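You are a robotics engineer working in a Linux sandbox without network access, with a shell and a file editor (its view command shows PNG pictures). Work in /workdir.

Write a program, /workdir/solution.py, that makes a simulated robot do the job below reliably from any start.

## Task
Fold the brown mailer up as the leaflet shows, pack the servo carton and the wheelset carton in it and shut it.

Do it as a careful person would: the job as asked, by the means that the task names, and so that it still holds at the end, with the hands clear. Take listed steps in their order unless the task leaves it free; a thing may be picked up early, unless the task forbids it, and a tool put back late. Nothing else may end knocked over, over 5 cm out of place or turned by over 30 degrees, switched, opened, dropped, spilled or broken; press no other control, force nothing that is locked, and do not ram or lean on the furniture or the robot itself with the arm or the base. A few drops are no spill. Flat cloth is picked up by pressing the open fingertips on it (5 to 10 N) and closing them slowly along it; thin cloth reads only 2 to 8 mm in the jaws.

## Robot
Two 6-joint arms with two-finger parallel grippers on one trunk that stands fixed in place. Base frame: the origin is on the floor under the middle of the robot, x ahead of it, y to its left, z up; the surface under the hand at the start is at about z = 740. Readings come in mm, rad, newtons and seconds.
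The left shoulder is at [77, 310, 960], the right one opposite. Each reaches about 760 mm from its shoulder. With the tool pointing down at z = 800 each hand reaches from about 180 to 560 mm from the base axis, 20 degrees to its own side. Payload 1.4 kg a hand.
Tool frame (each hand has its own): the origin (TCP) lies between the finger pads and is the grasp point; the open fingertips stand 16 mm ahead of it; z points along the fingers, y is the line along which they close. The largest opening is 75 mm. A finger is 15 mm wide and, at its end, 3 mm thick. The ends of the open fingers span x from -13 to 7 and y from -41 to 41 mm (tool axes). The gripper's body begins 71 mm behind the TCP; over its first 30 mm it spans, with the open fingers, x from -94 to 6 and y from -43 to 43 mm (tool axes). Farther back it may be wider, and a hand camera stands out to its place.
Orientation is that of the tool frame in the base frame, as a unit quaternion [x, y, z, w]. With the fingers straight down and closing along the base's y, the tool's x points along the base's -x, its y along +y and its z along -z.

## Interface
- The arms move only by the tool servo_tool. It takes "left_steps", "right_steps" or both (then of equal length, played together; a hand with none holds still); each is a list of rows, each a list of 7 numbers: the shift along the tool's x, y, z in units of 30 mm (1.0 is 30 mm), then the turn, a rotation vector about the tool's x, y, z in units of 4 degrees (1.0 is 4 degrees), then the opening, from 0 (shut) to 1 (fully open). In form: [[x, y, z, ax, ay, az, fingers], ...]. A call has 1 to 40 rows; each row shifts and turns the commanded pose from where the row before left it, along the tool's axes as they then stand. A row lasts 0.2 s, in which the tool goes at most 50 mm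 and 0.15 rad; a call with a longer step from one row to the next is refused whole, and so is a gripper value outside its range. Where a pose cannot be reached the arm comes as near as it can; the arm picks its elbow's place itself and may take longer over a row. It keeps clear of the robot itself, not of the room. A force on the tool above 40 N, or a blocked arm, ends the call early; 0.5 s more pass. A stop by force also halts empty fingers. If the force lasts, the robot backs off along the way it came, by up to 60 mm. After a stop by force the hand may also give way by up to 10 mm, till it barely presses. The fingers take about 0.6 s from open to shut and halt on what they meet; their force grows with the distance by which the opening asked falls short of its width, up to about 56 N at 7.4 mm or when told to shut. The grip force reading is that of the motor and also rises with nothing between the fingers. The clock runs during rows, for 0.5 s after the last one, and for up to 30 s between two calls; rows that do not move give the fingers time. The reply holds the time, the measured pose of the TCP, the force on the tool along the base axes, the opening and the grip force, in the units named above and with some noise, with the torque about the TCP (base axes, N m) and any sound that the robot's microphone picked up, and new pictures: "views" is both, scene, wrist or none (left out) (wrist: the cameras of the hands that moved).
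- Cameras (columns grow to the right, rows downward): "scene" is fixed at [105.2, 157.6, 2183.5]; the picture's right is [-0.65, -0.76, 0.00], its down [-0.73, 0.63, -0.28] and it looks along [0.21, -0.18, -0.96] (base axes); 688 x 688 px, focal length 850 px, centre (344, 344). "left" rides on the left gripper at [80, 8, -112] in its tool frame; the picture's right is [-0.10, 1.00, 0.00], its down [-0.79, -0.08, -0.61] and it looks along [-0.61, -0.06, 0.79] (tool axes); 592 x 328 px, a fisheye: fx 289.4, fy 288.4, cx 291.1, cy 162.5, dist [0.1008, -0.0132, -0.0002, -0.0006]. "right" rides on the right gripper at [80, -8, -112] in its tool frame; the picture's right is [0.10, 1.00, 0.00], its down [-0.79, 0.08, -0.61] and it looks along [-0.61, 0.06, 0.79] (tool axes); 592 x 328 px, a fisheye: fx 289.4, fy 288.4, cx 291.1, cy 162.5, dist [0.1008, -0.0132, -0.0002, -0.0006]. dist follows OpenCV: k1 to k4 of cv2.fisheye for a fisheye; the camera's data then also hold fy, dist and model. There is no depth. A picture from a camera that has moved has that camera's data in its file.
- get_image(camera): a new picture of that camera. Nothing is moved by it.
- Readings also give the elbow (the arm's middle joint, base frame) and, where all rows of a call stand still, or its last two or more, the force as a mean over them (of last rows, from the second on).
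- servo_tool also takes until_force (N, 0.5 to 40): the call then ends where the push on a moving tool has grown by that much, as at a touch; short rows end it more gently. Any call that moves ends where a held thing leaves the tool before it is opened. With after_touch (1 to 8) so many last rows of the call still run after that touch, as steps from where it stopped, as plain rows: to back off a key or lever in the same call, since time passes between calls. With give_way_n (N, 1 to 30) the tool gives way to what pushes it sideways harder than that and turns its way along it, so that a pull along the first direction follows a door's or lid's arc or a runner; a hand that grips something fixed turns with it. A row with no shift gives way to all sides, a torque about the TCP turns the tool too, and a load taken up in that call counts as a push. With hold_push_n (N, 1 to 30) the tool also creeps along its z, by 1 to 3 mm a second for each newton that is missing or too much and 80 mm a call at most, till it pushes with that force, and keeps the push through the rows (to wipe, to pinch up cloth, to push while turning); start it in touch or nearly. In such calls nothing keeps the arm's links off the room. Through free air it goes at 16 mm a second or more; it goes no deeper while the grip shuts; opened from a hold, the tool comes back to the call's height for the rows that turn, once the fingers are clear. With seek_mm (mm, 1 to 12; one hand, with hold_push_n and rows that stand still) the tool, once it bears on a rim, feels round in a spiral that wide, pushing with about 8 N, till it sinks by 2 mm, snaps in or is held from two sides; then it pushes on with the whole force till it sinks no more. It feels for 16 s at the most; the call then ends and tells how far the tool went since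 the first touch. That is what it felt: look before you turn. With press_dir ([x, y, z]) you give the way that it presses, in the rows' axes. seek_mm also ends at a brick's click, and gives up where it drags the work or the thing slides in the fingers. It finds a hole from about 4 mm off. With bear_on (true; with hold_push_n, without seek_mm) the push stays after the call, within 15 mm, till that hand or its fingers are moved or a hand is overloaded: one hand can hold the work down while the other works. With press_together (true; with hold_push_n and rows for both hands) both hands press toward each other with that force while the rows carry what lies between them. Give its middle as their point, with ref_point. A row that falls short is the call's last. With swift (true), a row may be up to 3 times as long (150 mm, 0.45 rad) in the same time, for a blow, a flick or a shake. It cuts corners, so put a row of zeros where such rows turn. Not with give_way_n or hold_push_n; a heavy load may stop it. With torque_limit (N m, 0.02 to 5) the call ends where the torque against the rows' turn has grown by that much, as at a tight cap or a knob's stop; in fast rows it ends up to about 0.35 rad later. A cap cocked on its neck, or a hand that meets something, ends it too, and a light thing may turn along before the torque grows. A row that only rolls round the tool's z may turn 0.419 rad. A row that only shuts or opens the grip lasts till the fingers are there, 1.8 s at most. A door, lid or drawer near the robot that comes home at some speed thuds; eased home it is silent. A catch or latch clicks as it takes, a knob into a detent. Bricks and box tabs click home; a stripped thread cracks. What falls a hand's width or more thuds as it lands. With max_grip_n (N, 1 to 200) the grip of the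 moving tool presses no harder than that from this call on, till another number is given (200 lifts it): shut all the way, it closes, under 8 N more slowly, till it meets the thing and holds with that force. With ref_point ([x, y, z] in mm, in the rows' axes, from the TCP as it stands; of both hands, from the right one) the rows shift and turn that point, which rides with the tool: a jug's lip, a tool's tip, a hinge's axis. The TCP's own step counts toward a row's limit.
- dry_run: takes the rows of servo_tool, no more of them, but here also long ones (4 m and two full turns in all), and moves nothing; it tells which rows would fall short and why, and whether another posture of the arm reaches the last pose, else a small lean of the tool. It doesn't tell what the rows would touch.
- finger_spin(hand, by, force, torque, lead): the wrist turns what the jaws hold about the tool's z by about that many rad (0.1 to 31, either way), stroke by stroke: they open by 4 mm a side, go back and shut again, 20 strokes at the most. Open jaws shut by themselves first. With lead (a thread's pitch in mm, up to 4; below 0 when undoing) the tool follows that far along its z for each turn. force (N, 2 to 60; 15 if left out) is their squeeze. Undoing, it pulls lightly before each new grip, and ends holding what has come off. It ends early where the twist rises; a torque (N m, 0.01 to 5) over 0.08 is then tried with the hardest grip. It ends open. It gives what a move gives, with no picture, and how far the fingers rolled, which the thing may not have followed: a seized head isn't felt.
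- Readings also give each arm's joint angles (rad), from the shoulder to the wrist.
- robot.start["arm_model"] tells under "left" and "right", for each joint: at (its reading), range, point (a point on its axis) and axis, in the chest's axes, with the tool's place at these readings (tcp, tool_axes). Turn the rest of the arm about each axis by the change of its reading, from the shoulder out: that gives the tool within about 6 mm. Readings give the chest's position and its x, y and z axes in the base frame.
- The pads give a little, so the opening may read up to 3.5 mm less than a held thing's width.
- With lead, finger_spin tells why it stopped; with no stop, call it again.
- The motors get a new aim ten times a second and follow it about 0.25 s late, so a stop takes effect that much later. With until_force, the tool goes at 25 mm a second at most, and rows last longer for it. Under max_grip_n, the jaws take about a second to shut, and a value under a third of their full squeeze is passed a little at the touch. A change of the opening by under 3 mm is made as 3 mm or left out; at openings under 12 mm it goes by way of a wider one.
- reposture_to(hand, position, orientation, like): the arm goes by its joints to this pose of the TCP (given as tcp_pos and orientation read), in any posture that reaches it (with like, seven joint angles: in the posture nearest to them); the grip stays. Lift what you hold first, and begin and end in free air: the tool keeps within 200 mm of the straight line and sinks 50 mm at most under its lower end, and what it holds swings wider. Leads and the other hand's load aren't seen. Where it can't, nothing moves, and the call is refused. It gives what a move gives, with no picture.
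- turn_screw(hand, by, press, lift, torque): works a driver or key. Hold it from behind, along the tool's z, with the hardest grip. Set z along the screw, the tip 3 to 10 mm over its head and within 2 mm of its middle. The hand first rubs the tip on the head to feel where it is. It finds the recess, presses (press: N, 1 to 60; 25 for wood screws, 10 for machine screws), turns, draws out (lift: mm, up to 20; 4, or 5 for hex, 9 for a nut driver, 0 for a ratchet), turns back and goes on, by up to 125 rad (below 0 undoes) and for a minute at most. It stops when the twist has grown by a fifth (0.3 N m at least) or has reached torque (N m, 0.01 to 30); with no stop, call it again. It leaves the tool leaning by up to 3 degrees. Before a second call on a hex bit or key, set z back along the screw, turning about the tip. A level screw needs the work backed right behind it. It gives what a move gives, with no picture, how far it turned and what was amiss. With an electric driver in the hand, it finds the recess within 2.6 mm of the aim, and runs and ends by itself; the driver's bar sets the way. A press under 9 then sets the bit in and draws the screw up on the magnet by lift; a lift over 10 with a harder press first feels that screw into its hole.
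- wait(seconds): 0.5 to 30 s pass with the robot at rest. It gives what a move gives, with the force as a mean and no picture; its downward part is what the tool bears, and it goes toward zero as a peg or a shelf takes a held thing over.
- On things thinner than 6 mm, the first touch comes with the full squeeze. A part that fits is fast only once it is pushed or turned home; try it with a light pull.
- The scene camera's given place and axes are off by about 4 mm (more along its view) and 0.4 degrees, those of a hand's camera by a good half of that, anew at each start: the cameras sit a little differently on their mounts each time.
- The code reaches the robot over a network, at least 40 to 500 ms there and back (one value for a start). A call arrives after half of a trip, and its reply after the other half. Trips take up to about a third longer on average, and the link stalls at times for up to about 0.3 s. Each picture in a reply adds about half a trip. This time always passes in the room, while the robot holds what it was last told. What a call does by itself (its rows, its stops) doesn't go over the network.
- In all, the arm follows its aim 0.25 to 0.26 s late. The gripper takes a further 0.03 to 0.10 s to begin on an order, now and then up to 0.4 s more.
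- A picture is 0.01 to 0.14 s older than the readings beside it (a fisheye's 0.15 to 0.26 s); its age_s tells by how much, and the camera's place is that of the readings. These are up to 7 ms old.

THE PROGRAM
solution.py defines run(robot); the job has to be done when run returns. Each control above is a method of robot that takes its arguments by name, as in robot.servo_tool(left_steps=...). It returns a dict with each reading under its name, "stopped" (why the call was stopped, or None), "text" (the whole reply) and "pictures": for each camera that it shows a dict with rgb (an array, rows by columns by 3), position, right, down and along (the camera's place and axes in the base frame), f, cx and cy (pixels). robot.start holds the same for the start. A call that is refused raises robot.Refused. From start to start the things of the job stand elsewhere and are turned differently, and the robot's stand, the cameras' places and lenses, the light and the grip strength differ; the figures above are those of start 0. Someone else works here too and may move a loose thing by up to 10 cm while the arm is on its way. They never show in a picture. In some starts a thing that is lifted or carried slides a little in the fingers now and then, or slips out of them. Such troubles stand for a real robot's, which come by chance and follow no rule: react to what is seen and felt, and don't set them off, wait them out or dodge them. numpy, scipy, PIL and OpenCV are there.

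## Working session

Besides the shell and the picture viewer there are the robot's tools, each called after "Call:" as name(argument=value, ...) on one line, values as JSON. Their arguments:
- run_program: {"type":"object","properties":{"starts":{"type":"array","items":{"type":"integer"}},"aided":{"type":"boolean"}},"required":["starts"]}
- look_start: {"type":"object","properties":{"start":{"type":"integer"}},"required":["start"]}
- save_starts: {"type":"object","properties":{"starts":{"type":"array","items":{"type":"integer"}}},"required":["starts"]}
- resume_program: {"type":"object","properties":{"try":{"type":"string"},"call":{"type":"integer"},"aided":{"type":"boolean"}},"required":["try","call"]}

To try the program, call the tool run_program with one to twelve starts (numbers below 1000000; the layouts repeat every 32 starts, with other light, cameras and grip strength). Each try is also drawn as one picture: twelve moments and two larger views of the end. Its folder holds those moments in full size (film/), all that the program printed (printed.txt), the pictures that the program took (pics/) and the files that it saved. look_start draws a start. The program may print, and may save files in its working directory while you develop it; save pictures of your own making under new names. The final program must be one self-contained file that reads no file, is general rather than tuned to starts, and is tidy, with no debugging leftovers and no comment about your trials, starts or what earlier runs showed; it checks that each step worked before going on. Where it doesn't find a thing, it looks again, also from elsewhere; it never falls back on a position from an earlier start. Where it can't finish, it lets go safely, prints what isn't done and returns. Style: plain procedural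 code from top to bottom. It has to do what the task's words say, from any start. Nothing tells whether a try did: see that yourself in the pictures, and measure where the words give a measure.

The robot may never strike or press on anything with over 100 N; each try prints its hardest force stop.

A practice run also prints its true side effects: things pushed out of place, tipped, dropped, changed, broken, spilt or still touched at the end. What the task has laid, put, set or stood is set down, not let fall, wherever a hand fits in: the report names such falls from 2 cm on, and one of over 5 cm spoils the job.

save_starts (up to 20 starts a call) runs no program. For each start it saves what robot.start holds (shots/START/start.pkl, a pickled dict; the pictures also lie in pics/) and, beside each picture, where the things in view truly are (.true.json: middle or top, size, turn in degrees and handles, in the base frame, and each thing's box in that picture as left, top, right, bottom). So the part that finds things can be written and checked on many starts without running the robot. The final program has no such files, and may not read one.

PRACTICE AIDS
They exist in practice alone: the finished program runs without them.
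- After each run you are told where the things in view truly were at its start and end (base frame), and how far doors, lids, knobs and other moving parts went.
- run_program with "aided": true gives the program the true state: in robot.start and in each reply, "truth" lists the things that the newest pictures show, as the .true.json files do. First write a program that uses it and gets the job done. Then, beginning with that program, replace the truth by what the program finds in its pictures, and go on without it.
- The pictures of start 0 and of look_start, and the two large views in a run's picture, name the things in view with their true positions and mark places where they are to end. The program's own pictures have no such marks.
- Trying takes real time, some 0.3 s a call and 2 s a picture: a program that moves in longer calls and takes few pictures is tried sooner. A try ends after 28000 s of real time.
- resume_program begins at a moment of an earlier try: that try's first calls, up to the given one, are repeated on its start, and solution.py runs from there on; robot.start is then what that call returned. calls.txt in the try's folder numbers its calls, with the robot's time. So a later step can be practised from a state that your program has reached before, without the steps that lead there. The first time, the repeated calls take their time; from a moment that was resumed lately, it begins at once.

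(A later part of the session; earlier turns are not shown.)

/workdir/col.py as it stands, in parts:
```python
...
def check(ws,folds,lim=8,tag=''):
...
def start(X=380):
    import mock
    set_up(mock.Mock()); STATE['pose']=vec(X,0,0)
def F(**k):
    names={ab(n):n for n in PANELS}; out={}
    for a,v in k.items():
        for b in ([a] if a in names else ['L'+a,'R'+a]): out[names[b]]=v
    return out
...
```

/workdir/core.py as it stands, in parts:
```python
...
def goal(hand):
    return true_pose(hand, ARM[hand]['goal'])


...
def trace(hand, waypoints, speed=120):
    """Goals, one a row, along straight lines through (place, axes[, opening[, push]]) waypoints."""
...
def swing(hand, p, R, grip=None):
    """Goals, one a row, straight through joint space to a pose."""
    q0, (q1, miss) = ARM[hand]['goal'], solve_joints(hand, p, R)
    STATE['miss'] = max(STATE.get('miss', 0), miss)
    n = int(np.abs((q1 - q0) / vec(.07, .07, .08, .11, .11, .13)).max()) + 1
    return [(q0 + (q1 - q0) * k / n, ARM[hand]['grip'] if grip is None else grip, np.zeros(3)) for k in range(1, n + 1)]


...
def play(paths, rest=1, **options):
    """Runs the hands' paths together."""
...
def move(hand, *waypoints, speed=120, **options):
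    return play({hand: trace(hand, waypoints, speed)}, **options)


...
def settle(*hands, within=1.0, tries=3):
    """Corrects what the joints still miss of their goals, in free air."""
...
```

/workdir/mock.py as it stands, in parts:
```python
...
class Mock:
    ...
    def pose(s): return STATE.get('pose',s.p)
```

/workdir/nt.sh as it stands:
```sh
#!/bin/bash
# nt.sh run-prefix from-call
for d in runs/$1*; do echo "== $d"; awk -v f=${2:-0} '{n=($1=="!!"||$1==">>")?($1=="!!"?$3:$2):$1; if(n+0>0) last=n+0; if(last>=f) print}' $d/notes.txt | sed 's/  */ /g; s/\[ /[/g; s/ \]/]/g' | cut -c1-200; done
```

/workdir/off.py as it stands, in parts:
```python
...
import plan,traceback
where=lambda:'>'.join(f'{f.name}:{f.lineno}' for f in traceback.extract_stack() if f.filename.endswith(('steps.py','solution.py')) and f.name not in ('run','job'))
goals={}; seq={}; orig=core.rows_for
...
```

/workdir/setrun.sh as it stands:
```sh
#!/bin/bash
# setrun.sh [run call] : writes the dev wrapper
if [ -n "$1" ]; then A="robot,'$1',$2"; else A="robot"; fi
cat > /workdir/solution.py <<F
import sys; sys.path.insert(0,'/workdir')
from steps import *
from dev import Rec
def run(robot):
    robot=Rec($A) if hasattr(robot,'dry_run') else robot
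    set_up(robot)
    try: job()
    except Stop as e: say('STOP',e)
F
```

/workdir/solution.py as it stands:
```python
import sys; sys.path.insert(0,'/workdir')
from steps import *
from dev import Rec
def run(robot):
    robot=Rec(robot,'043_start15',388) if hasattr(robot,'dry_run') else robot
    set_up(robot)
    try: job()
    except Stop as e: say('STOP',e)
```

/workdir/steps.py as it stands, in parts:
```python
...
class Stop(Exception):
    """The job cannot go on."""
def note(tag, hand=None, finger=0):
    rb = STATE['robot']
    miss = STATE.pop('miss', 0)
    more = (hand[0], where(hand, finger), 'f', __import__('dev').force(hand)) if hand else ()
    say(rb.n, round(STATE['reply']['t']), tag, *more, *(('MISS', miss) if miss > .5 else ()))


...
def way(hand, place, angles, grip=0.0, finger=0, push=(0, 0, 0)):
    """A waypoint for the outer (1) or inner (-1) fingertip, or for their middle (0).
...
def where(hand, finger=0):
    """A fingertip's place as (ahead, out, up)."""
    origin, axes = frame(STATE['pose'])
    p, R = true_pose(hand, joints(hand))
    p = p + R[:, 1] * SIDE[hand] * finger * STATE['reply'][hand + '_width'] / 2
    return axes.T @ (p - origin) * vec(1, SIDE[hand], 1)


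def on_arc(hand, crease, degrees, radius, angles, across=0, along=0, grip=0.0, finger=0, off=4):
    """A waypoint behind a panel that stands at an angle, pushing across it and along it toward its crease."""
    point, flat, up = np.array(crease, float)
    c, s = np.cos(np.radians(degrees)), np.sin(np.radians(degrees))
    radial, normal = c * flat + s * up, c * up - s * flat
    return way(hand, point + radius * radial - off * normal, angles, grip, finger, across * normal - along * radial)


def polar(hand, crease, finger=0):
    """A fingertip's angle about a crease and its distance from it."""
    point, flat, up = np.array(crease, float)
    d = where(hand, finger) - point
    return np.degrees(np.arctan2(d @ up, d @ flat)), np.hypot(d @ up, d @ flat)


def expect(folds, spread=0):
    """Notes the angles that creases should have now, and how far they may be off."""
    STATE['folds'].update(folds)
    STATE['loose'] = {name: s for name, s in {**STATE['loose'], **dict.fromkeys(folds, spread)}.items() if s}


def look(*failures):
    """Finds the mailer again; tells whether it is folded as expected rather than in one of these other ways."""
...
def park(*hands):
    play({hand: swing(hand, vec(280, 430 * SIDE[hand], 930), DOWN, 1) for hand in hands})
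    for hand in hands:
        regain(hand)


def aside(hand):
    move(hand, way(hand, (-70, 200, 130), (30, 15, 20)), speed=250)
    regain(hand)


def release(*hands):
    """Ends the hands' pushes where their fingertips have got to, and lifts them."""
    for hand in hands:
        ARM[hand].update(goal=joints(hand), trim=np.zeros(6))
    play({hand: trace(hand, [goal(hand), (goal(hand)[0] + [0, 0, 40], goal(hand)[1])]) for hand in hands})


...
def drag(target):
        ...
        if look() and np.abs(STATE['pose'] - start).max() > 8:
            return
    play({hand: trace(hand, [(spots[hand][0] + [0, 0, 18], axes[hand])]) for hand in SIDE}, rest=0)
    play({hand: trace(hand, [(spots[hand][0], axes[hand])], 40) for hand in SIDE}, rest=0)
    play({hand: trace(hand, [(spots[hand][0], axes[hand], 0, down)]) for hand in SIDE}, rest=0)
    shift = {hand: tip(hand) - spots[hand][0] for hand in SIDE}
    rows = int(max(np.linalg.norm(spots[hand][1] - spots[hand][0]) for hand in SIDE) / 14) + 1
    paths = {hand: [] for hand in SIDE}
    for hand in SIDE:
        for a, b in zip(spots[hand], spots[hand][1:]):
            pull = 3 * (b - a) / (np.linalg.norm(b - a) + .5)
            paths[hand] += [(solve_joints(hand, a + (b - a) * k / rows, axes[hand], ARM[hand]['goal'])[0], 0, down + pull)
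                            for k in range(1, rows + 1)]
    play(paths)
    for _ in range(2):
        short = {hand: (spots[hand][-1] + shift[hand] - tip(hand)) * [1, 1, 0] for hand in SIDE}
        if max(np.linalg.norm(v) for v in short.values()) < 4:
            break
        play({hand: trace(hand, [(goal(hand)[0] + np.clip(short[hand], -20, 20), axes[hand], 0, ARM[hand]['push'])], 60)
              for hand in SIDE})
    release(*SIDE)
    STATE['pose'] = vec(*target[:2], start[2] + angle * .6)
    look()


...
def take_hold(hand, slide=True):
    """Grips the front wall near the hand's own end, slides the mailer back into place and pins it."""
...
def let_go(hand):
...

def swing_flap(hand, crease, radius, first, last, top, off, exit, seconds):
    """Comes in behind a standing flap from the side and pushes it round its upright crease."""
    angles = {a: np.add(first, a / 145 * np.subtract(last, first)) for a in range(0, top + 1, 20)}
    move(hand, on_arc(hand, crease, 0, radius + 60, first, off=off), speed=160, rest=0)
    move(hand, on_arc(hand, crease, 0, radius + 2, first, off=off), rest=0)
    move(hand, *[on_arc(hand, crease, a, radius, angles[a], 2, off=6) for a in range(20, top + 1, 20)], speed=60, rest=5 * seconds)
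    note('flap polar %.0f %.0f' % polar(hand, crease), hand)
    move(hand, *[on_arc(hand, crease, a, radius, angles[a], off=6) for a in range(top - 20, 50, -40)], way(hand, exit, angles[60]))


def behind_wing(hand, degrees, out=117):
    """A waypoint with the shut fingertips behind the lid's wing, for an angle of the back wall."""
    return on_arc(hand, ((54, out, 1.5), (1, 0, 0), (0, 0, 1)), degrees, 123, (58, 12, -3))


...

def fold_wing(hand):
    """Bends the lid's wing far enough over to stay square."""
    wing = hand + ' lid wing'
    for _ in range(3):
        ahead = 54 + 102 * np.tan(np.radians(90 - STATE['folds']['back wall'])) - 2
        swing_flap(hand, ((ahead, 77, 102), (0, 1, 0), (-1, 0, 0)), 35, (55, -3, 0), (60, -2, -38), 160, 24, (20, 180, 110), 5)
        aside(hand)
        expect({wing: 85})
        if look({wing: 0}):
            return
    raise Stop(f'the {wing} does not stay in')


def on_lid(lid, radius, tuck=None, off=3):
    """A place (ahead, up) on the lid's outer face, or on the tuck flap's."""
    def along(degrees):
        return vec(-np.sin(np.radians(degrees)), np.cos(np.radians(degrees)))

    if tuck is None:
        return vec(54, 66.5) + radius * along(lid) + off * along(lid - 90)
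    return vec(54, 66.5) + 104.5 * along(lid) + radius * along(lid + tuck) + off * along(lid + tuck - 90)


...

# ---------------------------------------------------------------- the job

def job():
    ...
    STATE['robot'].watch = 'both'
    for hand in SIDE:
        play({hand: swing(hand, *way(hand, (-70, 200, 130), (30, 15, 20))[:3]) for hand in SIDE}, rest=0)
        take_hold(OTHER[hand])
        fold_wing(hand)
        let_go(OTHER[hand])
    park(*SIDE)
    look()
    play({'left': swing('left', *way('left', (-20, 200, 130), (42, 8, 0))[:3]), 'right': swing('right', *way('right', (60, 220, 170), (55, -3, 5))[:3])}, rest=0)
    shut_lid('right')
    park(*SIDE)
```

View /workdir/v/a.png

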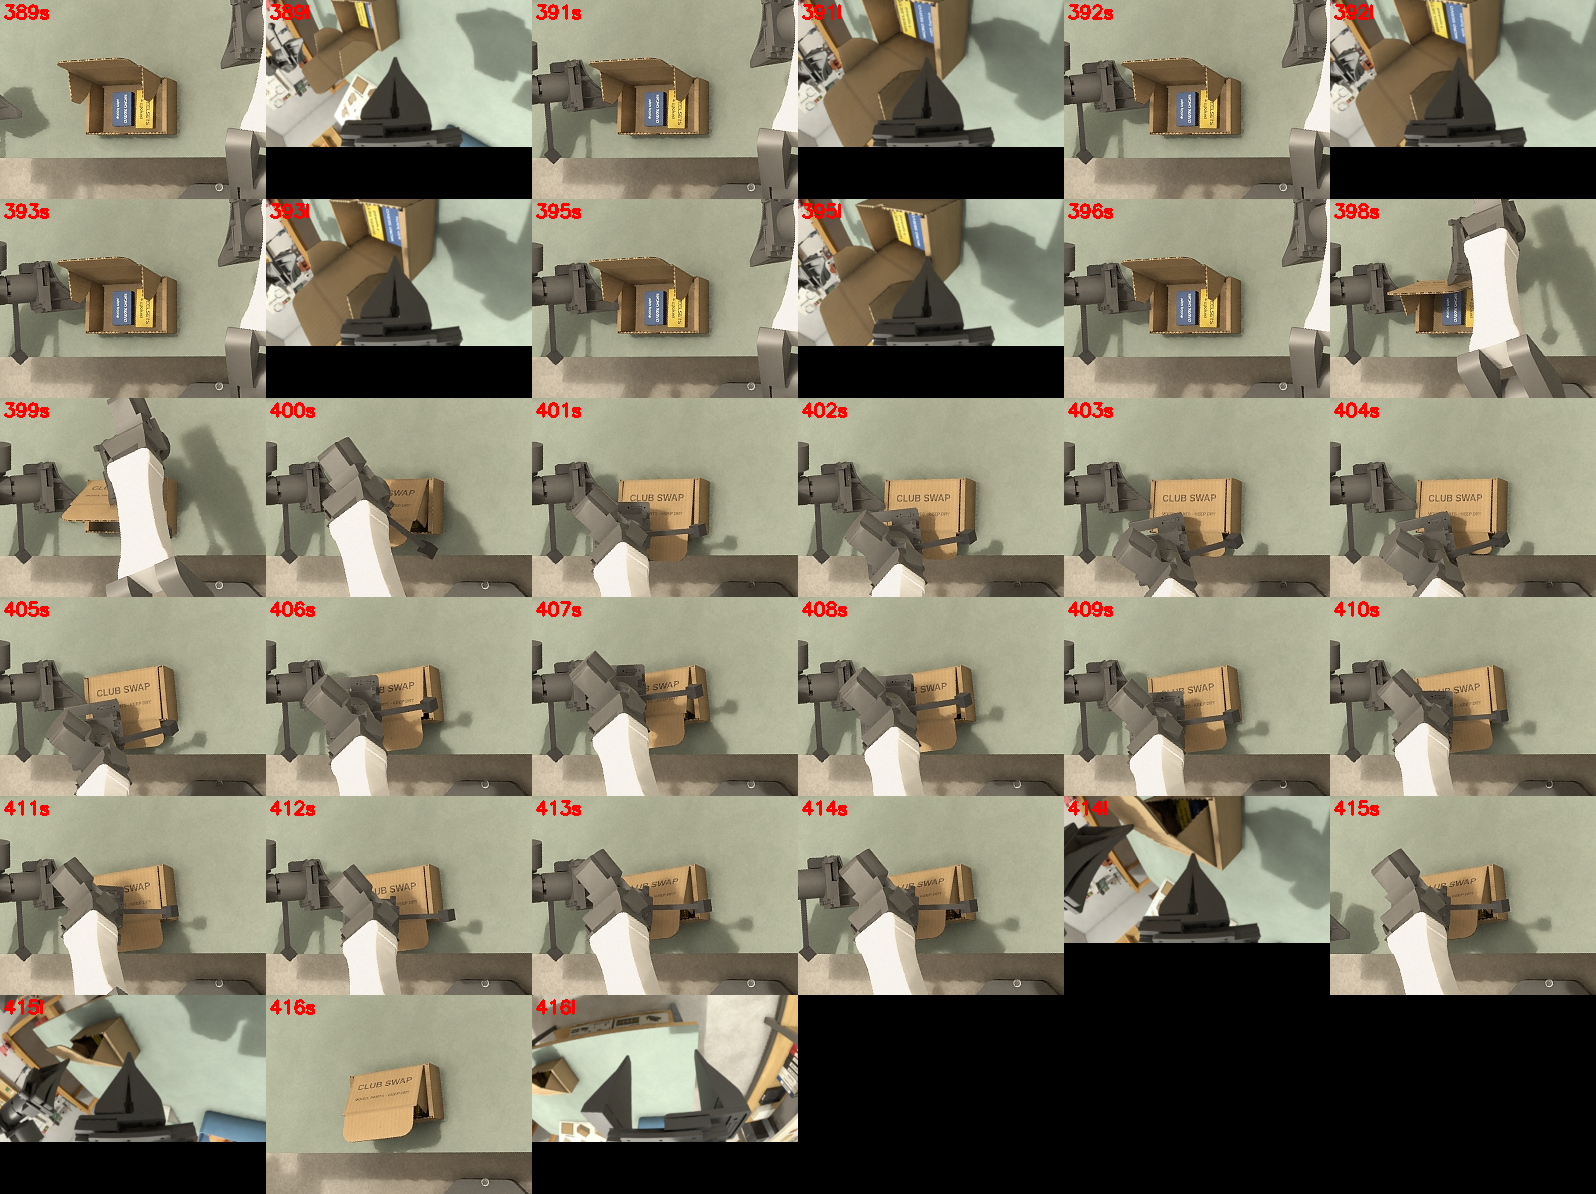

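```bash
cd /workdir && cat > t2.py <<'E'
from col import *
from steps import *
import sys
start(float(sys.argv[1]))
f=lambda l,t:F(FW=90,BW=90,OW=90,WT=90,IW=90,FE=90,BE=90,RLW=92,lid=l,TF=t)
for lean in (55,62,70):
  for v,z in ((63,100),(58,95),(55,88)):
    check({'left':way('left',(54,v,z),(0,lean,90),.9)},f(0,0),8,str((lean,v,z)))
A=way('left',(54,60,97),(0,62,90),.04)
cr=((54,-5,171),(0,0,1),(-1,0,0))
for a,ang,off in ((0,(55,-3,5),30),(0,(58,-3,-3),30),(0,(58,-3,-3),6),(30,(55,0,5),6),(60,(48,10,25),6),(90,(25,28,60),5),(120,(0,35,90),5),(150,(-15,35,90),5)):
    check({'left':A,'right':on_arc('right',cr,a,42,ang,off=off)},f(0,a),8,str(a))
for lean in (34,45):
  for lid in (0,-6):
    check({'right':way('right',(-53.5,50,46),(0,lean,90),.04)},{**f(lid,85)},14,'FW holder')
    check({'right':way('right',(-53.5,50,95),(0,lean,90),.6)},{**f(lid,85)},14,'FW holder up')
E
python3 t2.py 417
```

```text
(55, 63, 100) l[15, 37, 96, 27, 38, -64] body:LLW4
(55, 58, 95) l[16, 38, 96, 25, 38, -63] body:TF5,LLW0
(55, 55, 88) l[16, 38, 96, 23, 38, -63] body:TF0,LLW0
(62, 63, 100) l[13, 38, 99, 20, 31, -63] body:LLW4
(62, 58, 95) l[14, 38, 99, 18, 31, -62] body:LLW0
(62, 55, 88) l[14, 39, 100, 16, 31, -62] body:LLW0
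(70, 63, 100) l[11, 39, 103, 10, 23, -60] body:LLW5
(70, 58, 95) l[12, 40, 103, 8, 23, -59] body:LLW0
(70, 55, 88) l[12, 41, 104, 5, 23, -58] body:LLW0
0 l[14, 38, 99, 19, 31, -63] outer-tip:lid0,LLW0 outer:lid0,TF8,LLW0 inner-tip:lid0,LLW0 inner:lid0,TF8,LLW0 body:LLW0 | r[18, 74, 8, 84, 36, 19] MISS3 | gap67 tip/tip
0 l[14, 38, 99, 19, 31, -63] outer-tip:lid0,LLW0 outer:lid0,TF8,LLW0 inner-tip:lid0,LLW0 inner:lid0,TF8,LLW0 body:LLW0 | r[17, 51, 55, 49, 36, 31]  | gap68 tip/tip
0 l[14, 38, 99, 19, 31, -63] outer-tip:lid0,LLW0 outer:lid0,TF8,LLW0 inner-tip:lid0,LLW0 inner:lid0,TF8,LLW0 body:LLW0 | r[18, 44, 67, 43, 36, 33] outer-tip:TF0 outer:TF0 inner-tip:TF0 inner:TF0 | gap65 tip/tip
30 l[14, 38, 99, 19, 31, -63] outer-tip:lid0,LLW0 outer:lid0,LLW0 inner-tip:lid0,LLW0 inner:lid0,LLW0 body:LLW0 | r[19, 44, 65, 51, 38, 24] outer-tip:TF0 outer:TF2 inner-tip:TF0 inner:TF4 | gap68 tip/tip
60 l[14, 38, 99, 19, 31, -63] outer-tip:lid0,LLW0 outer:lid0,LLW0 inner-tip:lid0,LLW0 inner:lid0,LLW0 body:LLW0 | r[22, 48, 56, 64, 42, 7] outer-tip:TF0 inner-tip:TF0 | gap65 tool/tip
90 l[14, 38, 99, 19, 31, -63] outer-tip:lid0,LLW0 outer:lid0,LLW0 inner-tip:lid0,LLW0 inner:lid0,LLW0 body:LLW0 | r[29, 43, 61, 61, 56, -20] outer-tip:TF0 inner-tip:TF0 | gap70 tool/tip
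120 l[14, 38, 99, 19, 31, -63] outer-tip:lid0,LLW0 outer:lid0,LLW0 inner-tip:lid0,LLW0 inner:lid0,TF7,LLW0 body:LLW0 | r[32, 34, 80, 46, 61, -52] outer-tip:TF0 inner-tip:TF0 | gap51 tool/tip
150 l[14, 38, 99, 19, 31, -63] outer-tip:lid0,LLW0 outer:lid0,LLW0 inner-tip:lid0,LLW0 inner:lid0,TF2,LLW0 body:LLW0 | r[35, 27, 97, 24, 70, -54] outer-tip:TF0 outer:TF7 inner-tip:TF0 | gap39 tool/tip
FW holder r[31, 27, 118, 16, 61, -54] outer-tip:FW1 outer:FW1,RFE9,ROW11,RWT5,RIW5 inner-tip:FW0 inner:FW0,RFE9,ROW11,RWT6,RIW6 body:TF2,RLW5
FW holder up r[31, 21, 113, 27, 61, -54] outer:TF3,RLW10 body:TF12
FW holder r[31, 27, 118, 16, 61, -54] outer-tip:FW1 outer:FW1,RFE9,ROW11,RWT5,RIW5 inner-tip:FW0 inner:FW0,RFE9,ROW11,RWT6,RIW6 body:TF13,RLW11
FW holder up r[31, 21, 113, 27, 61, -54] outer:TF13
FW holder r[27, 26, 124, 5, 51, -55] outer-tip:FW1,RIW14 outer:FW1,RFE3,ROW3,RWT0,RIW0 inner-tip:FW0 inner:FW0,RFE3,ROW3,RWT3,RIW3 body:TF2,RLW5
FW holder up r[27, 19, 121, 16, 51, -55] outer:TF6,RLW11
FW holder r[27, 26, 124, 5, 51, -55] outer-tip:FW1,RIW14 outer:FW1,RFE3,ROW3,RWT0,RIW0 inner-tip:FW0 inner:FW0,RFE3,ROW3,RWT3,RIW3 body:TF13,RLW12
FW holder up r[27, 19, 121, 16, 51, -55] 
```

```bash
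cd /workdir && python3 - <<'E'
s=open('steps.py').read()
a=s.index("def on_lid(lid"); b=s.index("# ---------------------------------------------------------------- the job")
new='''def fold_tuck(hand):
    """Bends the tuck flap over, while the other hand clamps the lid across its flat wing."""
    other, clamp = OTHER[hand], (3, 68, 90)
    crease = (58, -5, 171), (0, 0, 1), (-1, 0, 0)
    angles = {0: (58, -3, -3), 30: (55, 0, 5), 60: (48, 10, 25), 90: (25, 28, 60), 120: (0, 35, 90), 150: (-15, 35, 90)}
    for _ in range(3):
        move(other, way(other, (50, 175, 166), clamp, .95), speed=200, rest=0)
        move(other, way(other, (50, 57, 118), clamp, .95), speed=80, rest=0)
        settle(other, within=2, tries=2)
        width = move(other, way(other, (55, 57, 118), clamp), rest=6, max_grip_n=45)[other + '_width']
        note('clamped %.1f' % width, other)
        if 1 < width < 5:
            move(hand, way(hand, (90, 150, 213), angles[0]), on_arc(hand, crease, 0, 42, angles[0], off=30), speed=160, rest=0)
            path = trace(hand, [on_arc(hand, crease, a, 42, angles[a], min(1 + a / 15, 4.5), off=5) for a in angles], 60)
            play({hand: path, other: [(ARM[other]['goal'], 0, push * [-1, -1, 0] - [0, 0, 5]) for _, _, push in path]}, rest=20)
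            note('tuck polar %.0f %.0f' % polar(hand, crease), hand)
            note('clamp', other)
            path = trace(hand, [on_arc(hand, crease, a, 42, angles[a], off=off) for a, off in ((120, 5), (90, 10), (60, 15))], 80)
            play({hand: path, other: trace(other, [way(other, (55, 57, 118), clamp)], 30)})
            move(hand, way(hand, (20, 170, 220), angles[60]), speed=200, rest=0)
        move(other, (*goal(other), .8), rest=2)
        move(other, way(other, (50, 175, 166), clamp, .8), rest=0)
        aside(other)
        aside(hand)
        expect({'tuck flap': 84})
        if look({'tuck flap': 10}):
            return
    raise Stop('the tuck flap does not stay bent')


def on_lid(lid, radius, tuck=None, off=3):
    """A place (ahead, up) on the lid's outer face, or on the tuck flap's."""
    def along(degrees):
        return vec(-np.sin(np.radians(degrees)), np.cos(np.radians(degrees)))

    if tuck is None:
        return vec(54, 66.5) + radius * along(lid) + off * along(lid - 90)
    return vec(54, 66.5) + 104.5 * along(lid) + radius * along(lid + tuck) + off * along(lid + tuck - 90)


def fork(hand, rear, front, down=0):
    """A waypoint with the fingertips at two places (ahead, up), one behind the other."""
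    d = rear - front
    return way(hand, (rear[0], -5, rear[1]), (np.degrees(np.arctan2(-d[1], d[0])), 25, 90), np.linalg.norm(d) / 75, 1, (0, 0, -down))


def pin_side(hand):
    """Pins the box by the top of a side wall, clear of the lid and its wing."""
    angles = (42, 8, 0)
    move(hand, way(hand, (0, 130, 110), angles), way(hand, (0, 84.5, 80), angles), rest=0)
    settle(hand)
    move(hand, way(hand, (0, 84.5, 69), angles), speed=30, rest=0)
    move(hand, way(hand, (0, 84.5, 69), angles, push=(0, -1, -15)), speed=60)
    note('pinned', hand)


def shut_lid(hand):
    other, side = OTHER[hand], (55, -3, 5)
    pin_side(other)
    look()
    move(hand, way(hand, (86, 150, 153), side), way(hand, (86, 25, 153), side), rest=0)
    for lid, out, angles in ((15, 25, side), (35, 15, (48, 10, 25)), (55, -5, (25, 28, 60))):
        ahead, up = on_lid(lid, 87, off=6)
        move(hand, way(hand, (ahead, out, up), angles, push=(-1.5, 0, 0)), speed=70)
        note('lid %d %s' % (lid, STATE['robot'].pose()), hand)
    move(hand, way(hand, (40, -5, 150), (10, 28, 80)), way(hand, (30, -5, 185), (5, 25, 90)), speed=70, rest=0)
    move(hand, fork(hand, vec(30, 185), vec(-38, 190)), fork(hand, vec(27, 135), vec(-41, 143)), speed=70, max_grip_n=200)
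    note('astride', hand, 1)
    for lid, radius, tuck in ((38, 76, 90), (48, 72, 116), (58, 69, 116), (67, 66, 113)):
        move(hand, fork(hand, on_lid(lid, radius, off=2), on_lid(lid, 28, tuck, 2), 2), speed=40)
        note('fork %d %d w %.0f %s' % (lid, tuck, STATE['reply'][hand + '_width'], STATE['robot'].pose()), hand, 1)
    for lid, front in ((72, (-62, 85)), (82, (-66, 80)), (90, (-66, 80))):
        move(hand, fork(hand, on_lid(lid, 68), vec(*front), 3), speed=40)
        note('down %d' % lid, hand, 1)
    move(hand, fork(hand, on_lid(90, 68), vec(-46, 69.5), 8), speed=40, rest=20)
    note('pressed', hand)
    move(hand, fork(hand, on_lid(90, 68), vec(-46, 69.5)), fork(hand, vec(-14, 130), vec(-46, 130)), speed=30)
    note('shut', hand)
    release(other)
    aside(other)


'''
s=s[:a]+new+s[b:]
old=s[s.index("    for hand in SIDE:\n        play({hand: swing(hand, *way(hand, (-70, 200, 130)"):s.index("    play({'left': swing('left'")]
s=s.replace(old,'''    for hand in SIDE:
        play({hand: swing(hand, *way(hand, (-70, 200, 130), (30, 15, 20))[:3]) for hand in SIDE}, rest=0)
        take_hold(OTHER[hand])
        fold_wing(hand)
        let_go(OTHER[hand])
        if hand == 'left':
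            fold_tuck(hand)
    park(*SIDE)
    look()
''')
open('steps.py','w').write(s)
E
python3 off.py 395,34,-73 | awk '$1>225' | grep -v swing_flap; ./setrun.sh 043_start15 364
```

```text
237 HIT fold_tuck:633 r.body:RLW6@7/8
238 HIT fold_tuck:635 r.fin:lid0@0/1 r.fin:RLW0@0/1 r.body:RLW6@0/1
239 HIT fold_tuck:646 r.body:RLW6@0/1
246 HIT take_hold:332>pinch:294 l.body:TF5@1/3
247 HIT take_hold:332>pinch:295 l.body:TF5@0/1
248 HIT take_hold:332>pinch:295 l.body:TF5@0/1
249 HIT take_hold:332>pinch:295 l.body:TF5@0/1
250 HIT take_hold:332>pinch:296 l.body:TF5@0/1
251 HIT take_hold:335>bear_down:324 l.body:TF5@0/2
258 HIT let_go:339 l.body:TF5@0/2
259 HIT let_go:340>unpinch:308 l.body:TF4@0/2 l.body:LLW6@0/2
260 HIT let_go:340>unpinch:309 l.body:TF5@0/3
269 591 pinned l [ 0.4 85.3 69.4] f [ -0.1  -2.9 -16.8] MISS 5.4
271 HIT shut_lid:689 r.fin:lid0@1/4 r.fin:TF0@2/4
271 595 lid 15 [417.   0.   0.] r [ 37.7  26.  151.8] f [-1.6 -0.3 -0.2] MISS 1.8
272 HIT shut_lid:689 r.fin:lid0@0/3 r.fin:TF0@0/3
273 HIT shut_lid:689 r.fin:lid0@0/7 r.fin:TF0@0/7 r.body:lid3@2/7 r.body:TF0@5/7
274 HIT shut_lid:691 r.fin:TF0@0/8 r.body:TF3@0/8
275 HIT shut_lid:692 r.fin:TF0@5/7
276 HIT shut_lid:695 r.fin:TF0@0/2
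277 HIT shut_lid:695 r.fin:TF0@0/6
278 HIT shut_lid:695 r.fin:TF0@0/2 r.body:TF6@1/2
280 HIT shut_lid:698 r.body:TF0@3/5 r.fin:TF0@2/5
281 HIT shut_lid:698 r.fin:TF0@0/3 r.body:TF0@0/3
282 HIT shut_lid:698 r.fin:TF0@0/4 r.body:TF0@0/4
283 HIT shut_lid:700 r.fin:TF0@0/4 r.body:TF0@0/4
284 HIT shut_lid:702 r.fin:TF0@0/18 r.body:TF0@0/18
287 HIT park:81 r.fin:TF0@0/17
t 634.5999999999998
```

Call:
resume_program(try="043_start15", call=364, aided=true)

```text
start 15: the program ran to its end; ended at 932 s after 79 calls; force stops 0; side effects: none; picture: runs/045_start15/film.png
truly, at the start (base frame, mm): brown mailer middle [466.0, -48.0, 741.0], turned -102.0 degrees; servo carton middle [497.0, 254.0, 750.0], turned 159.0 degrees; brown mailer inside top [470.0, -49.0, 743.0], turned -102.0 degrees; wheelset carton middle [537.0, -374.0, 749.0], turned 172.0 degrees; brown mailer left front ear middle [407.0, 76.0, 741.0], turned to -0.0 degrees (shut 90.0, open 0.0); brown mailer front wall middle [382.0, -30.0, 741.0], turned to 0.0 degrees (shut 90.0, open 0.0); brown mailer left outer wall middle [492.0, 70.0, 741.0], turned to -0.0 degrees (shut 90.0, open 0.0); brown mailer left wall top middle [500.0, 105.0, 741.0], turned to 0.0 degrees (shut 90.0, open 0.0); brown mailer left inner wall middle [508.0, 139.0, 741.0], turned to 0.0 degrees (shut 90.0, open 0.0); brown mailer right front ear middle [360.0, -136.0, 741.0], turned to -0.0 degrees (shut 90.0, open 0.0); brown mailer left back ear middle [573.0, 40.0, 741.0], turned to 0.0 degrees (shut 90.0, open 0.0); brown mailer back wall middle [551.0, -67.0, 741.0], turned to -0.0 degrees (shut 90.0, open 0.0); brown mailer right outer wall middle [440.0, -167.0, 741.0], turned to -0.0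 degrees (shut 90.0, open 0.0); brown mailer right inner wall middle [425.0, -236.0, 741.0], turned to 0.0 degrees (shut 90.0, open 0.0); brown mailer right wall top middle [433.0, -202.0, 741.0], turned to 0.0 degrees (shut 90.0, open 0.0); brown mailer right back ear middle [526.0, -173.0, 741.0], turned to 0.0 degrees (shut 90.0, open 0.0)
truly, at the end (base frame, mm): brown mailer middle [381.0, -38.0, 741.0], turned -82.0 degrees; servo carton middle [375.0, -10.0, 753.0], turned -170.0 degrees; brown mailer inside top [385.0, -37.0, 743.0], turned -82.0 degrees; wheelset carton middle [383.0, -66.0, 752.0], turned -173.0 degrees; brown mailer right lid wing middle [439.0, -129.0, 859.0], turned to 26.1 degrees (shut 90.0, open 0.0); brown mailer right wall top middle [393.0, -122.0, 807.0], turned to 79.4 degrees (shut 90.0, open 0.0); brown mailer right outer wall middle [394.0, -125.0, 774.0], turned to 89.7 degrees (shut 90.0, open 0.0); brown mailer right inner wall middle [393.0, -118.0, 776.0], turned to 99.8 degrees (shut 90.0, open 0.0); brown mailer left lid wing middle [401.0, 43.0, 859.0], turned to 90.5 degrees (shut 90.0, open 0.0); brown mailer left wall top middle [369.0, 47.0, 807.0], turned to 89.9 degrees (shut 90.0, open 0.0); brown mailer tuck flap middle [407.0, -34.0, 909.0], turned to 94.7 degrees (shut 90.0, open 0.0); brown mailer left outer wall middle [369.0, 50.0, 774.0], turned to 89.6 degrees (shut 90.0, open 0.0); brown mailer front wall middle [328.0, -45.0, 774.0], turned to 90.3 degrees (shut 90.0, open 0.0); brown mailer left inner wall middle [370.0, 43.0, 775.0], turned to 89.4 degrees (shut 90.0, open 0.0); brown mailer lid middle [436.0, -30.0, 859.0], turned to 0.4 degrees (shut 90.0, open 0.0)
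truly, parts that move: brown mailer left front ear turns from 90 (shut) to 0 (open) degrees: -0 at the start, -0 to 89.5 on the way, 89.5 at the end; brown mailer front wall turns from 90 (shut) to 0 (open) degrees: 0 at the start, 0 to 91.2 on the way, 90.3 at the end; brown mailer left outer wall turns from 90 (shut) to 0 (open) degrees: -0 at the start, -0 to 89.8 on the way, 89.6 at the end; brown mailer left wall top turns from 90 (shut) to 0 (open) degrees: 0 at the start, 0 to 89.9 on the way, 89.9 at the end; brown mailer left inner wall turns from 90 (shut) to 0 (open) degrees: 0 at the start, 0 to 89.5 on the way, 89.4 at the end; brown mailer right front ear turns from 90 (shut) to 0 (open) degrees: -0 at the start, -0 to 89.5 on the way, 89.5 at the end; brown mailer left back ear turns from 90 (shut) to 0 (open) degrees: 0 at the start, 0 to 0 on the way, 0 at the end; brown mailer back wall turns from 90 (shut) to 0 (open) degrees: -0 at the start, -0 to 91.2 on the way, 90 at the end
```

```bash
cd /workdir && ./nt.sh 045 364; python3 sheet.py 045_start15 365 440 s 7
```

```text
== runs/045_start15
364 look [419. -0.7 -0.5] err [-3. 0.3 -0.5] wrong 4 [] bw=84 l=0 rlw=5 | BW=89.2 FW=89.8 LIW=89.4 LLW=91.0 LOW=89.6 LWT=89.9 lid=-6.3 RIW=99.6 ROW=89.7 RWT=79.6
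367 ~ RLW=0
368 ~ L=-4
368 768 clamped 2.2 r [57.1 57. 117.] f [-0.1 0.3 0.1]
370 ~ BW=91 TF=50
371 782 tuck polar -134 11 l [66. -2.5 163.2] f [2. -2.2 -5.9]
371 782 clamp r [51.8 55.2 115.8] f [-3.1 0.8 -4.2]
372 ~ L=-5 TF=32
374 ~ TF=26
378 look [411.9 -0.4 -0.5] err [-3.1 -0.4 0.5] wrong 0 [-581] bw=86 l=2 rlw=3 tf=23 | BW=90.2 FW=89.8 LIW=89.5 LLW=91.0 LOW=89.6 LWT=89.9 lid=-5.2 RIW=99.6 ROW=89.7 RWT=79.6 TF=26.5
383 ~ L=-3
383 807 clamped 2.9 r [55.8 57.1 116.9] f [-0.1 0.5 0.5] MISS 2.8
385 ~ TF=142
386 821 tuck polar 140 44 l [30.1 -2.9 137.4] f [5.6 -1.6 -5.]
386 821 clamp r [53.9 56.1 115.4] f [-3.5 0.8 -4.1]
387 ~ TF=83
393 look [411.9 0.6 -0.9] err [-3.1 0.6 0.1] wrong 0 [405] bw=86 l=2 rlw=2 | BW=90.1 FW=89.9 LIW=89.5 LLW=90.9 LOW=89.6 LWT=89.9 lid=-3.6 RIW=99.7 ROW=89.7 RWT=79.6 TF=83.3
401 848 pinched 2.7 l [-57.4 51.2 45.2] f [0.4 -0.8 -1.8] MISS 2.1
403 look [410.6 0.6 -0.9] err [-2.4 -0.4 -0.9] wrong 0 [] bw=87 l=2 rlw=1 | BW=90.1 FW=90.1 LIW=89.5 LLW=90.9 LOW=89.6 LWT=89.9 lid=-3.6 RIW=99.7 ROW=89.7 RWT=79.6 TF=83.3
406 ~ FW=91 L=0 RLW=49
407 862 flap polar -169 15 r [60.7 62.4 104.8] f [-0. -4.4 -0.7]
408 ~ L=-3 RLW=26
410 look [402.9 9.5 -0.5] err [-3.1 0.5 -0.5] wrong 0 [87] bw=88 l=2 | BW=91.0 FW=91.2 LIW=89.5 LLW=90.9 LOW=89.6 LWT=89.9 lid=-2.7 RIW=99.7 RLW=26.5 ROW=89.7 RWT=79.6 TF=83.1
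415 look [402.9 9.5 -0.5] err [-4.1 0.5 -0.5] wrong 0 [] bw=88 l=2 | BW=90.9 FW=90.3 LIW=89.5 LLW=90.9 LOW=89.6 LWT=89.9 lid=-2.7 RIW=99.7 RLW=26.4 ROW=89.7 RWT=79.6 TF=83.1
417 look [402.9 9.5 -0.5] err [-4.1 0.5 -0.5] wrong 0 [] bw=88 l=2 | LIW=89.5 LLW=90.9 LOW=89.6 LWT=89.9 RIW=99.7 RLW=26.4 ROW=89.7 RWT=79.6 TF=83.1
424 890 pinned l [-4.8 86.9 61.9] f [-0.5 -1.5 -15.5] MISS 2.9
425 look [402.9 10.2 -0.4] err [-4.1 1.2 -0.4] wrong 0 [] bw=88 l=2 | BW=90.9 FW=90.3 LFE=89.5 LIW=89.5 LLW=90.9 LOW=89.6 LWT=89.9 lid=-2.7 RIW=99.7 RLW=26.4 RWT=79.6 TF=83.1
427 ~ L=15
427 894 lid 15 [407. 9. 0.] r [35.8 24.4 150.6] f [-1.8 0.7 0.1]
428 896 lid 35 [381. 8. -14.] r [9.5 12.6 140.5] f [-1.9 0.8 -0.5]
429 ~ L=4
429 898 lid 55 [340. 17. -18.] r [-25.4 -5.9 118.8] f [-0.1 0.8 0.5]
431 ~ L=6 TF=125
431 902 astride r [20.3 -6.6 142.2] f [1.3 -0.6 -2.6]
432 ~ L=5 TF=135
432 904 fork 38 90 w 43 [349. 19. -21.] r [2.7 -8.5 134.] f [1.3 -0.2 -4.1]
433 ~ L=9 TF=155
433 906 fork 48 116 w 36 [348. 19. -20.] r [-4.5 -4.5 111.2] f [1.1 -0.3 -2.4]
434 ~ L=15
434 908 fork 58 116 w 36 [348. 19. -20.] r [-8.8 -5.1 102.8] f [1.9 -1. -4.4]
435 ~ L=18 TF=152
435 909 fork 67 113 w 41 [348. 19. -19.] r [-8.2 -6.7 104.4] f [4.8 -3.4 -10.]
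436 ~ L=9 TF=136
436 911 down 72 r [0.7 -10.8 102.5] f [-0.1 -1. -6.4]
437 ~ L=4 TF=135
437 912 down 82 r [2.3 -9.4 100.6] f [-0.6 -1.8 -7.6]
438 ~ L=-1
438 914 down 90 r [8.6 -7. 98.2] f [-1.3 -3.1 -9.3]
439 ~ L=6 TF=157
439 920 pressed r [-19.1 -10.6 97.8] f [1.4 -3.2 -15.7]
440 ~ L=-2 TF=153
440 924 shut r [-30. -0.4 119.] f [-0.6 -0.1 3.1]
443 ~ L=0 TF=95
```

View /workdir/v/a.png

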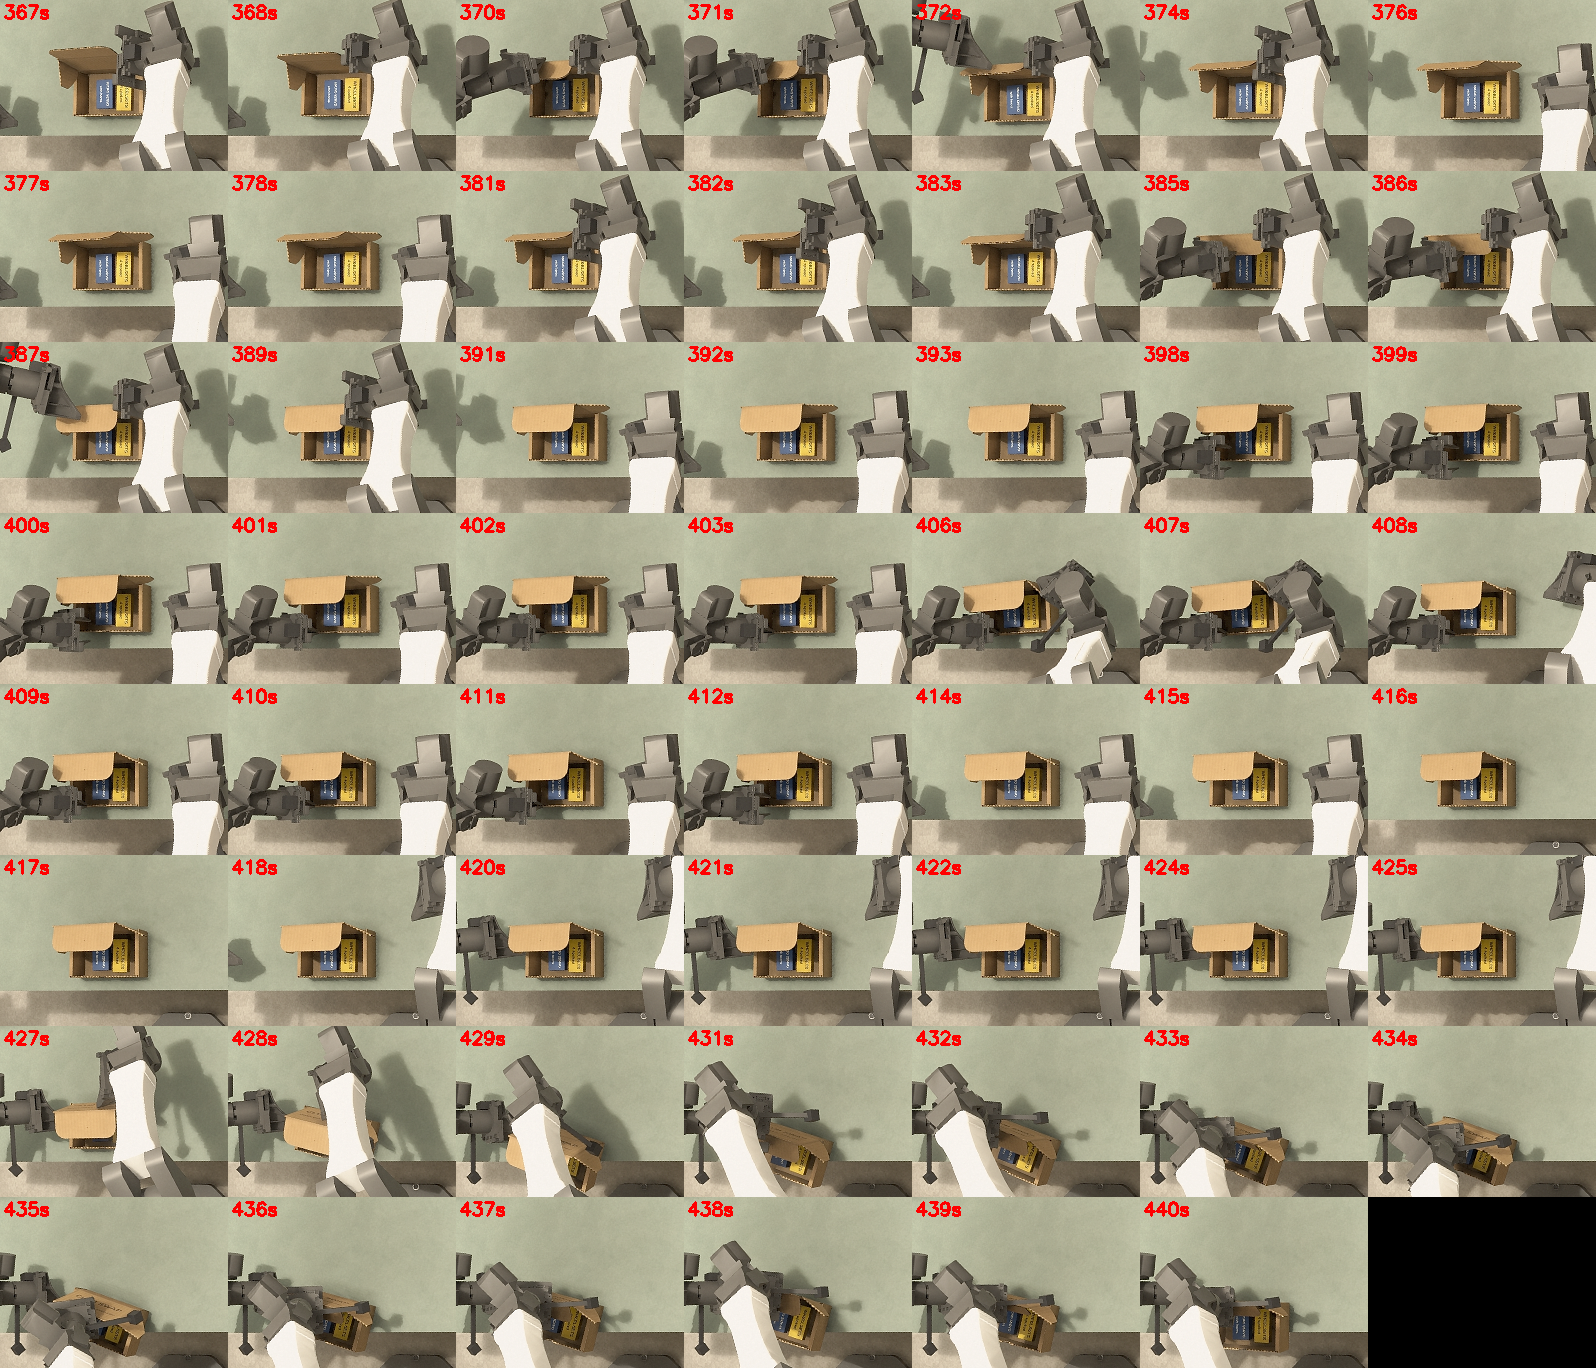

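```bash
cd /workdir && python3 - <<'E'
s=open('steps.py').read()
a=s.index("def swing_flap("); b=s.index("def behind_wing")
s=s[:a]+'''def swing_flap(hand, crease, radius, first, last, top, off, exit, seconds, newtons=2, outward=0):
    """Comes in behind a standing flap from the side and pushes it round its upright crease; tells whether it got round."""
    angles = {a: np.add(first, a / 145 * np.subtract(last, first)) for a in (*range(0, top, 20), top)}
    move(hand, on_arc(hand, crease, 0, radius + 60, first, off=off), speed=160, rest=0)
    move(hand, on_arc(hand, crease, 0, radius + 2, first, off=off), rest=0)
    move(hand, *[on_arc(hand, crease, a, radius, angles[a], min(newtons, 1 + a / 15), -outward, off=6) for a in angles if a],
         speed=60, rest=5 * seconds)
    note('flap polar %.0f %.0f' % polar(hand, crease), hand)
    reached, distance = polar(hand, crease)
    move(hand, *[on_arc(hand, crease, a, radius, angles[a], off=6) for a in (120, 80)], way(hand, exit, angles[60]))
    return reached > top - 20 and distance > radius - 15


'''+s[b:]
a=s.index("def fold_wing("); b=s.index("def fold_tuck")
s=s[:a]+'''def fold_wing(hand):
    """Bends the lid's wing far enough over to stay square."""
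    wing = hand + ' lid wing'
    for _ in range(3):
        swept = swing_flap(hand, ((57, 77, 112), (0, 1, 0), (-1, 0, 0)), 42, (55, -3, 0), (60, -2, -38), 150, 24, (20, 180, 120), 4, 4, 1.5)
        aside(hand)
        expect({wing: 90})
        if look({wing: 10}, {wing: 40}) and swept:
            return
    raise Stop(f'the {wing} does not stay in')


'''+s[b:]
s=s.replace("""            path = trace(hand, [on_arc(hand, crease, a, 42, angles[a], min(1 + a / 15, 4.5), off=5) for a in angles], 60)
            play({hand: path, other: [(ARM[other]['goal'], 0, push * [-1, -1, 0] - [0, 0, 5]) for _, _, push in path]}, rest=20)
""","""            path = trace(hand, [on_arc(hand, crease, a, 45, angles[a], min(2 + a / 10, 6), -2, off=5) for a in angles], 45)
            play({hand: path, other: [(ARM[other]['goal'], 0, push * [-.7, -.7, 0] - [0, 0, 5]) for _, _, push in path]}, rest=20)
""")
s=s.replace("120: (0, 35, 90), 150: (-15, 35, 90)}","120: (0, 35, 90), 145: (-15, 35, 90)}")
s=s.replace("(0, 84.5, ","(0, 82.5, ")
s=s.replace("        note('lid %d %s' % (lid, STATE['robot'].pose()), hand)\n","        note('lid %d %s pin %s' % (lid, STATE['robot'].pose(), where(other)), hand)\n")
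open('steps.py','w').write(s)
E
grep -n "angles\[a\], off=6" steps042.py
```

```text
379:    move(hand, *[on_arc(hand, crease, a, radius, angles[a], off=6) for a in range(top - 20, 50, -40)], way(hand, exit, angles[60]))
```

```bash
cd /workdir && ./setrun.sh 043_start15 339
```

```text
(no output)
```

Call:
resume_program(try="043_start15", call=339, aided=true)

```text
start 15: the program ran to its end; ended at 782 s after 32 calls; force stops 0; side effects: swap box front is still touched; picture: runs/046_start15/film.png
truly, at the start (base frame, mm): brown mailer middle [466.0, -48.0, 741.0], turned -102.0 degrees; servo carton middle [497.0, 254.0, 750.0], turned 159.0 degrees; brown mailer inside top [470.0, -49.0, 743.0], turned -102.0 degrees; wheelset carton middle [537.0, -374.0, 749.0], turned 172.0 degrees; brown mailer left front ear middle [407.0, 76.0, 741.0], turned to -0.0 degrees (shut 90.0, open 0.0); brown mailer front wall middle [382.0, -30.0, 741.0], turned to 0.0 degrees (shut 90.0, open 0.0); brown mailer left outer wall middle [492.0, 70.0, 741.0], turned to -0.0 degrees (shut 90.0, open 0.0); brown mailer left wall top middle [500.0, 105.0, 741.0], turned to 0.0 degrees (shut 90.0, open 0.0); brown mailer left inner wall middle [508.0, 139.0, 741.0], turned to 0.0 degrees (shut 90.0, open 0.0); brown mailer right front ear middle [360.0, -136.0, 741.0], turned to -0.0 degrees (shut 90.0, open 0.0); brown mailer left back ear middle [573.0, 40.0, 741.0], turned to 0.0 degrees (shut 90.0, open 0.0); brown mailer back wall middle [551.0, -67.0, 741.0], turned to -0.0 degrees (shut 90.0, open 0.0); brown mailer right outer wall middle [440.0, -167.0, 741.0], turned to -0.0 degrees (shut 90.0, open 0.0); brown mailer right inner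 wall middle [425.0, -236.0, 741.0], turned to 0.0 degrees (shut 90.0, open 0.0); brown mailer right wall top middle [433.0, -202.0, 741.0], turned to 0.0 degrees (shut 90.0, open 0.0); brown mailer right back ear middle [526.0, -173.0, 741.0], turned to 0.0 degrees (shut 90.0, open 0.0)
truly, at the end (base frame, mm): brown mailer middle [427.0, -2.0, 742.0], turned -92.0 degrees; servo carton middle [427.0, 26.0, 753.0], turned 179.0 degrees; wheelset carton middle [423.0, -26.0, 753.0], turned 177.0 degrees; brown mailer right wall top middle [424.0, -87.0, 807.0], turned to 79.6 degrees (shut 90.0, open 0.0); brown mailer front wall middle [373.0, 0.0, 774.0], turned to 89.8 degrees (shut 90.0, open 0.0); brown mailer right inner wall middle [424.0, -83.0, 776.0], turned to 99.6 degrees (shut 90.0, open 0.0); brown mailer right outer wall middle [424.0, -90.0, 774.0], turned to 89.7 degrees (shut 90.0, open 0.0); brown mailer back wall middle [481.0, -3.0, 774.0], turned to 89.0 degrees (shut 90.0, open 0.0); brown mailer right lid wing middle [485.0, -105.0, 859.0], turned to 1.4 degrees (shut 90.0, open 0.0); brown mailer lid middle [488.0, -4.0, 859.0], turned to -6.3 degrees (shut 90.0, open 0.0); brown mailer left inner wall middle [429.0, 80.0, 775.0], turned to 89.5 degrees (shut 90.0, open 0.0); brown mailer left wall top middle [429.0, 83.0, 807.0], turned to 89.9 degrees (shut 90.0, open 0.0); brown mailer left outer wall middle [429.0, 87.0, 774.0], turned to 89.6 degrees (shut 90.0, open 0.0); brown mailer left back ear middle [460.0, 82.0, 773.0], turned to 89.5 degrees (shut 90.0, open 0.0); brown mailer left lid wing middle [485.0, 96.0, 859.0], turned to 16.4 degrees (shut 90.0, open 0.0); brown mailer tuck flap middle [499.0, -4.0, 939.0], turned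 to -1.1 degrees (shut 90.0, open 0.0)
truly, parts that move: brown mailer left front ear turns from 90 (shut) to 0 (open) degrees: -0 at the start, -0 to 89.5 on the way, 89.5 at the end; brown mailer front wall turns from 90 (shut) to 0 (open) degrees: 0 at the start, 0 to 90 on the way, 89.8 at the end; brown mailer left outer wall turns from 90 (shut) to 0 (open) degrees: -0 at the start, -0 to 89.6 on the way, 89.6 at the end; brown mailer left wall top turns from 90 (shut) to 0 (open) degrees: 0 at the start, 0 to 89.9 on the way, 89.9 at the end; brown mailer left inner wall turns from 90 (shut) to 0 (open) degrees: 0 at the start, 0 to 89.5 on the way, 89.5 at the end; brown mailer right front ear turns from 90 (shut) to 0 (open) degrees: -0 at the start, -0 to -0 on the way, -0 at the end; brown mailer left back ear turns from 90 (shut) to 0 (open) degrees: 0 at the start, 0 to 89.5 on the way, 89.5 at the end; brown mailer back wall turns from 90 (shut) to 0 (open) degrees: -0 at the start, -0 to 90.4 on the way, 89 at the end
```

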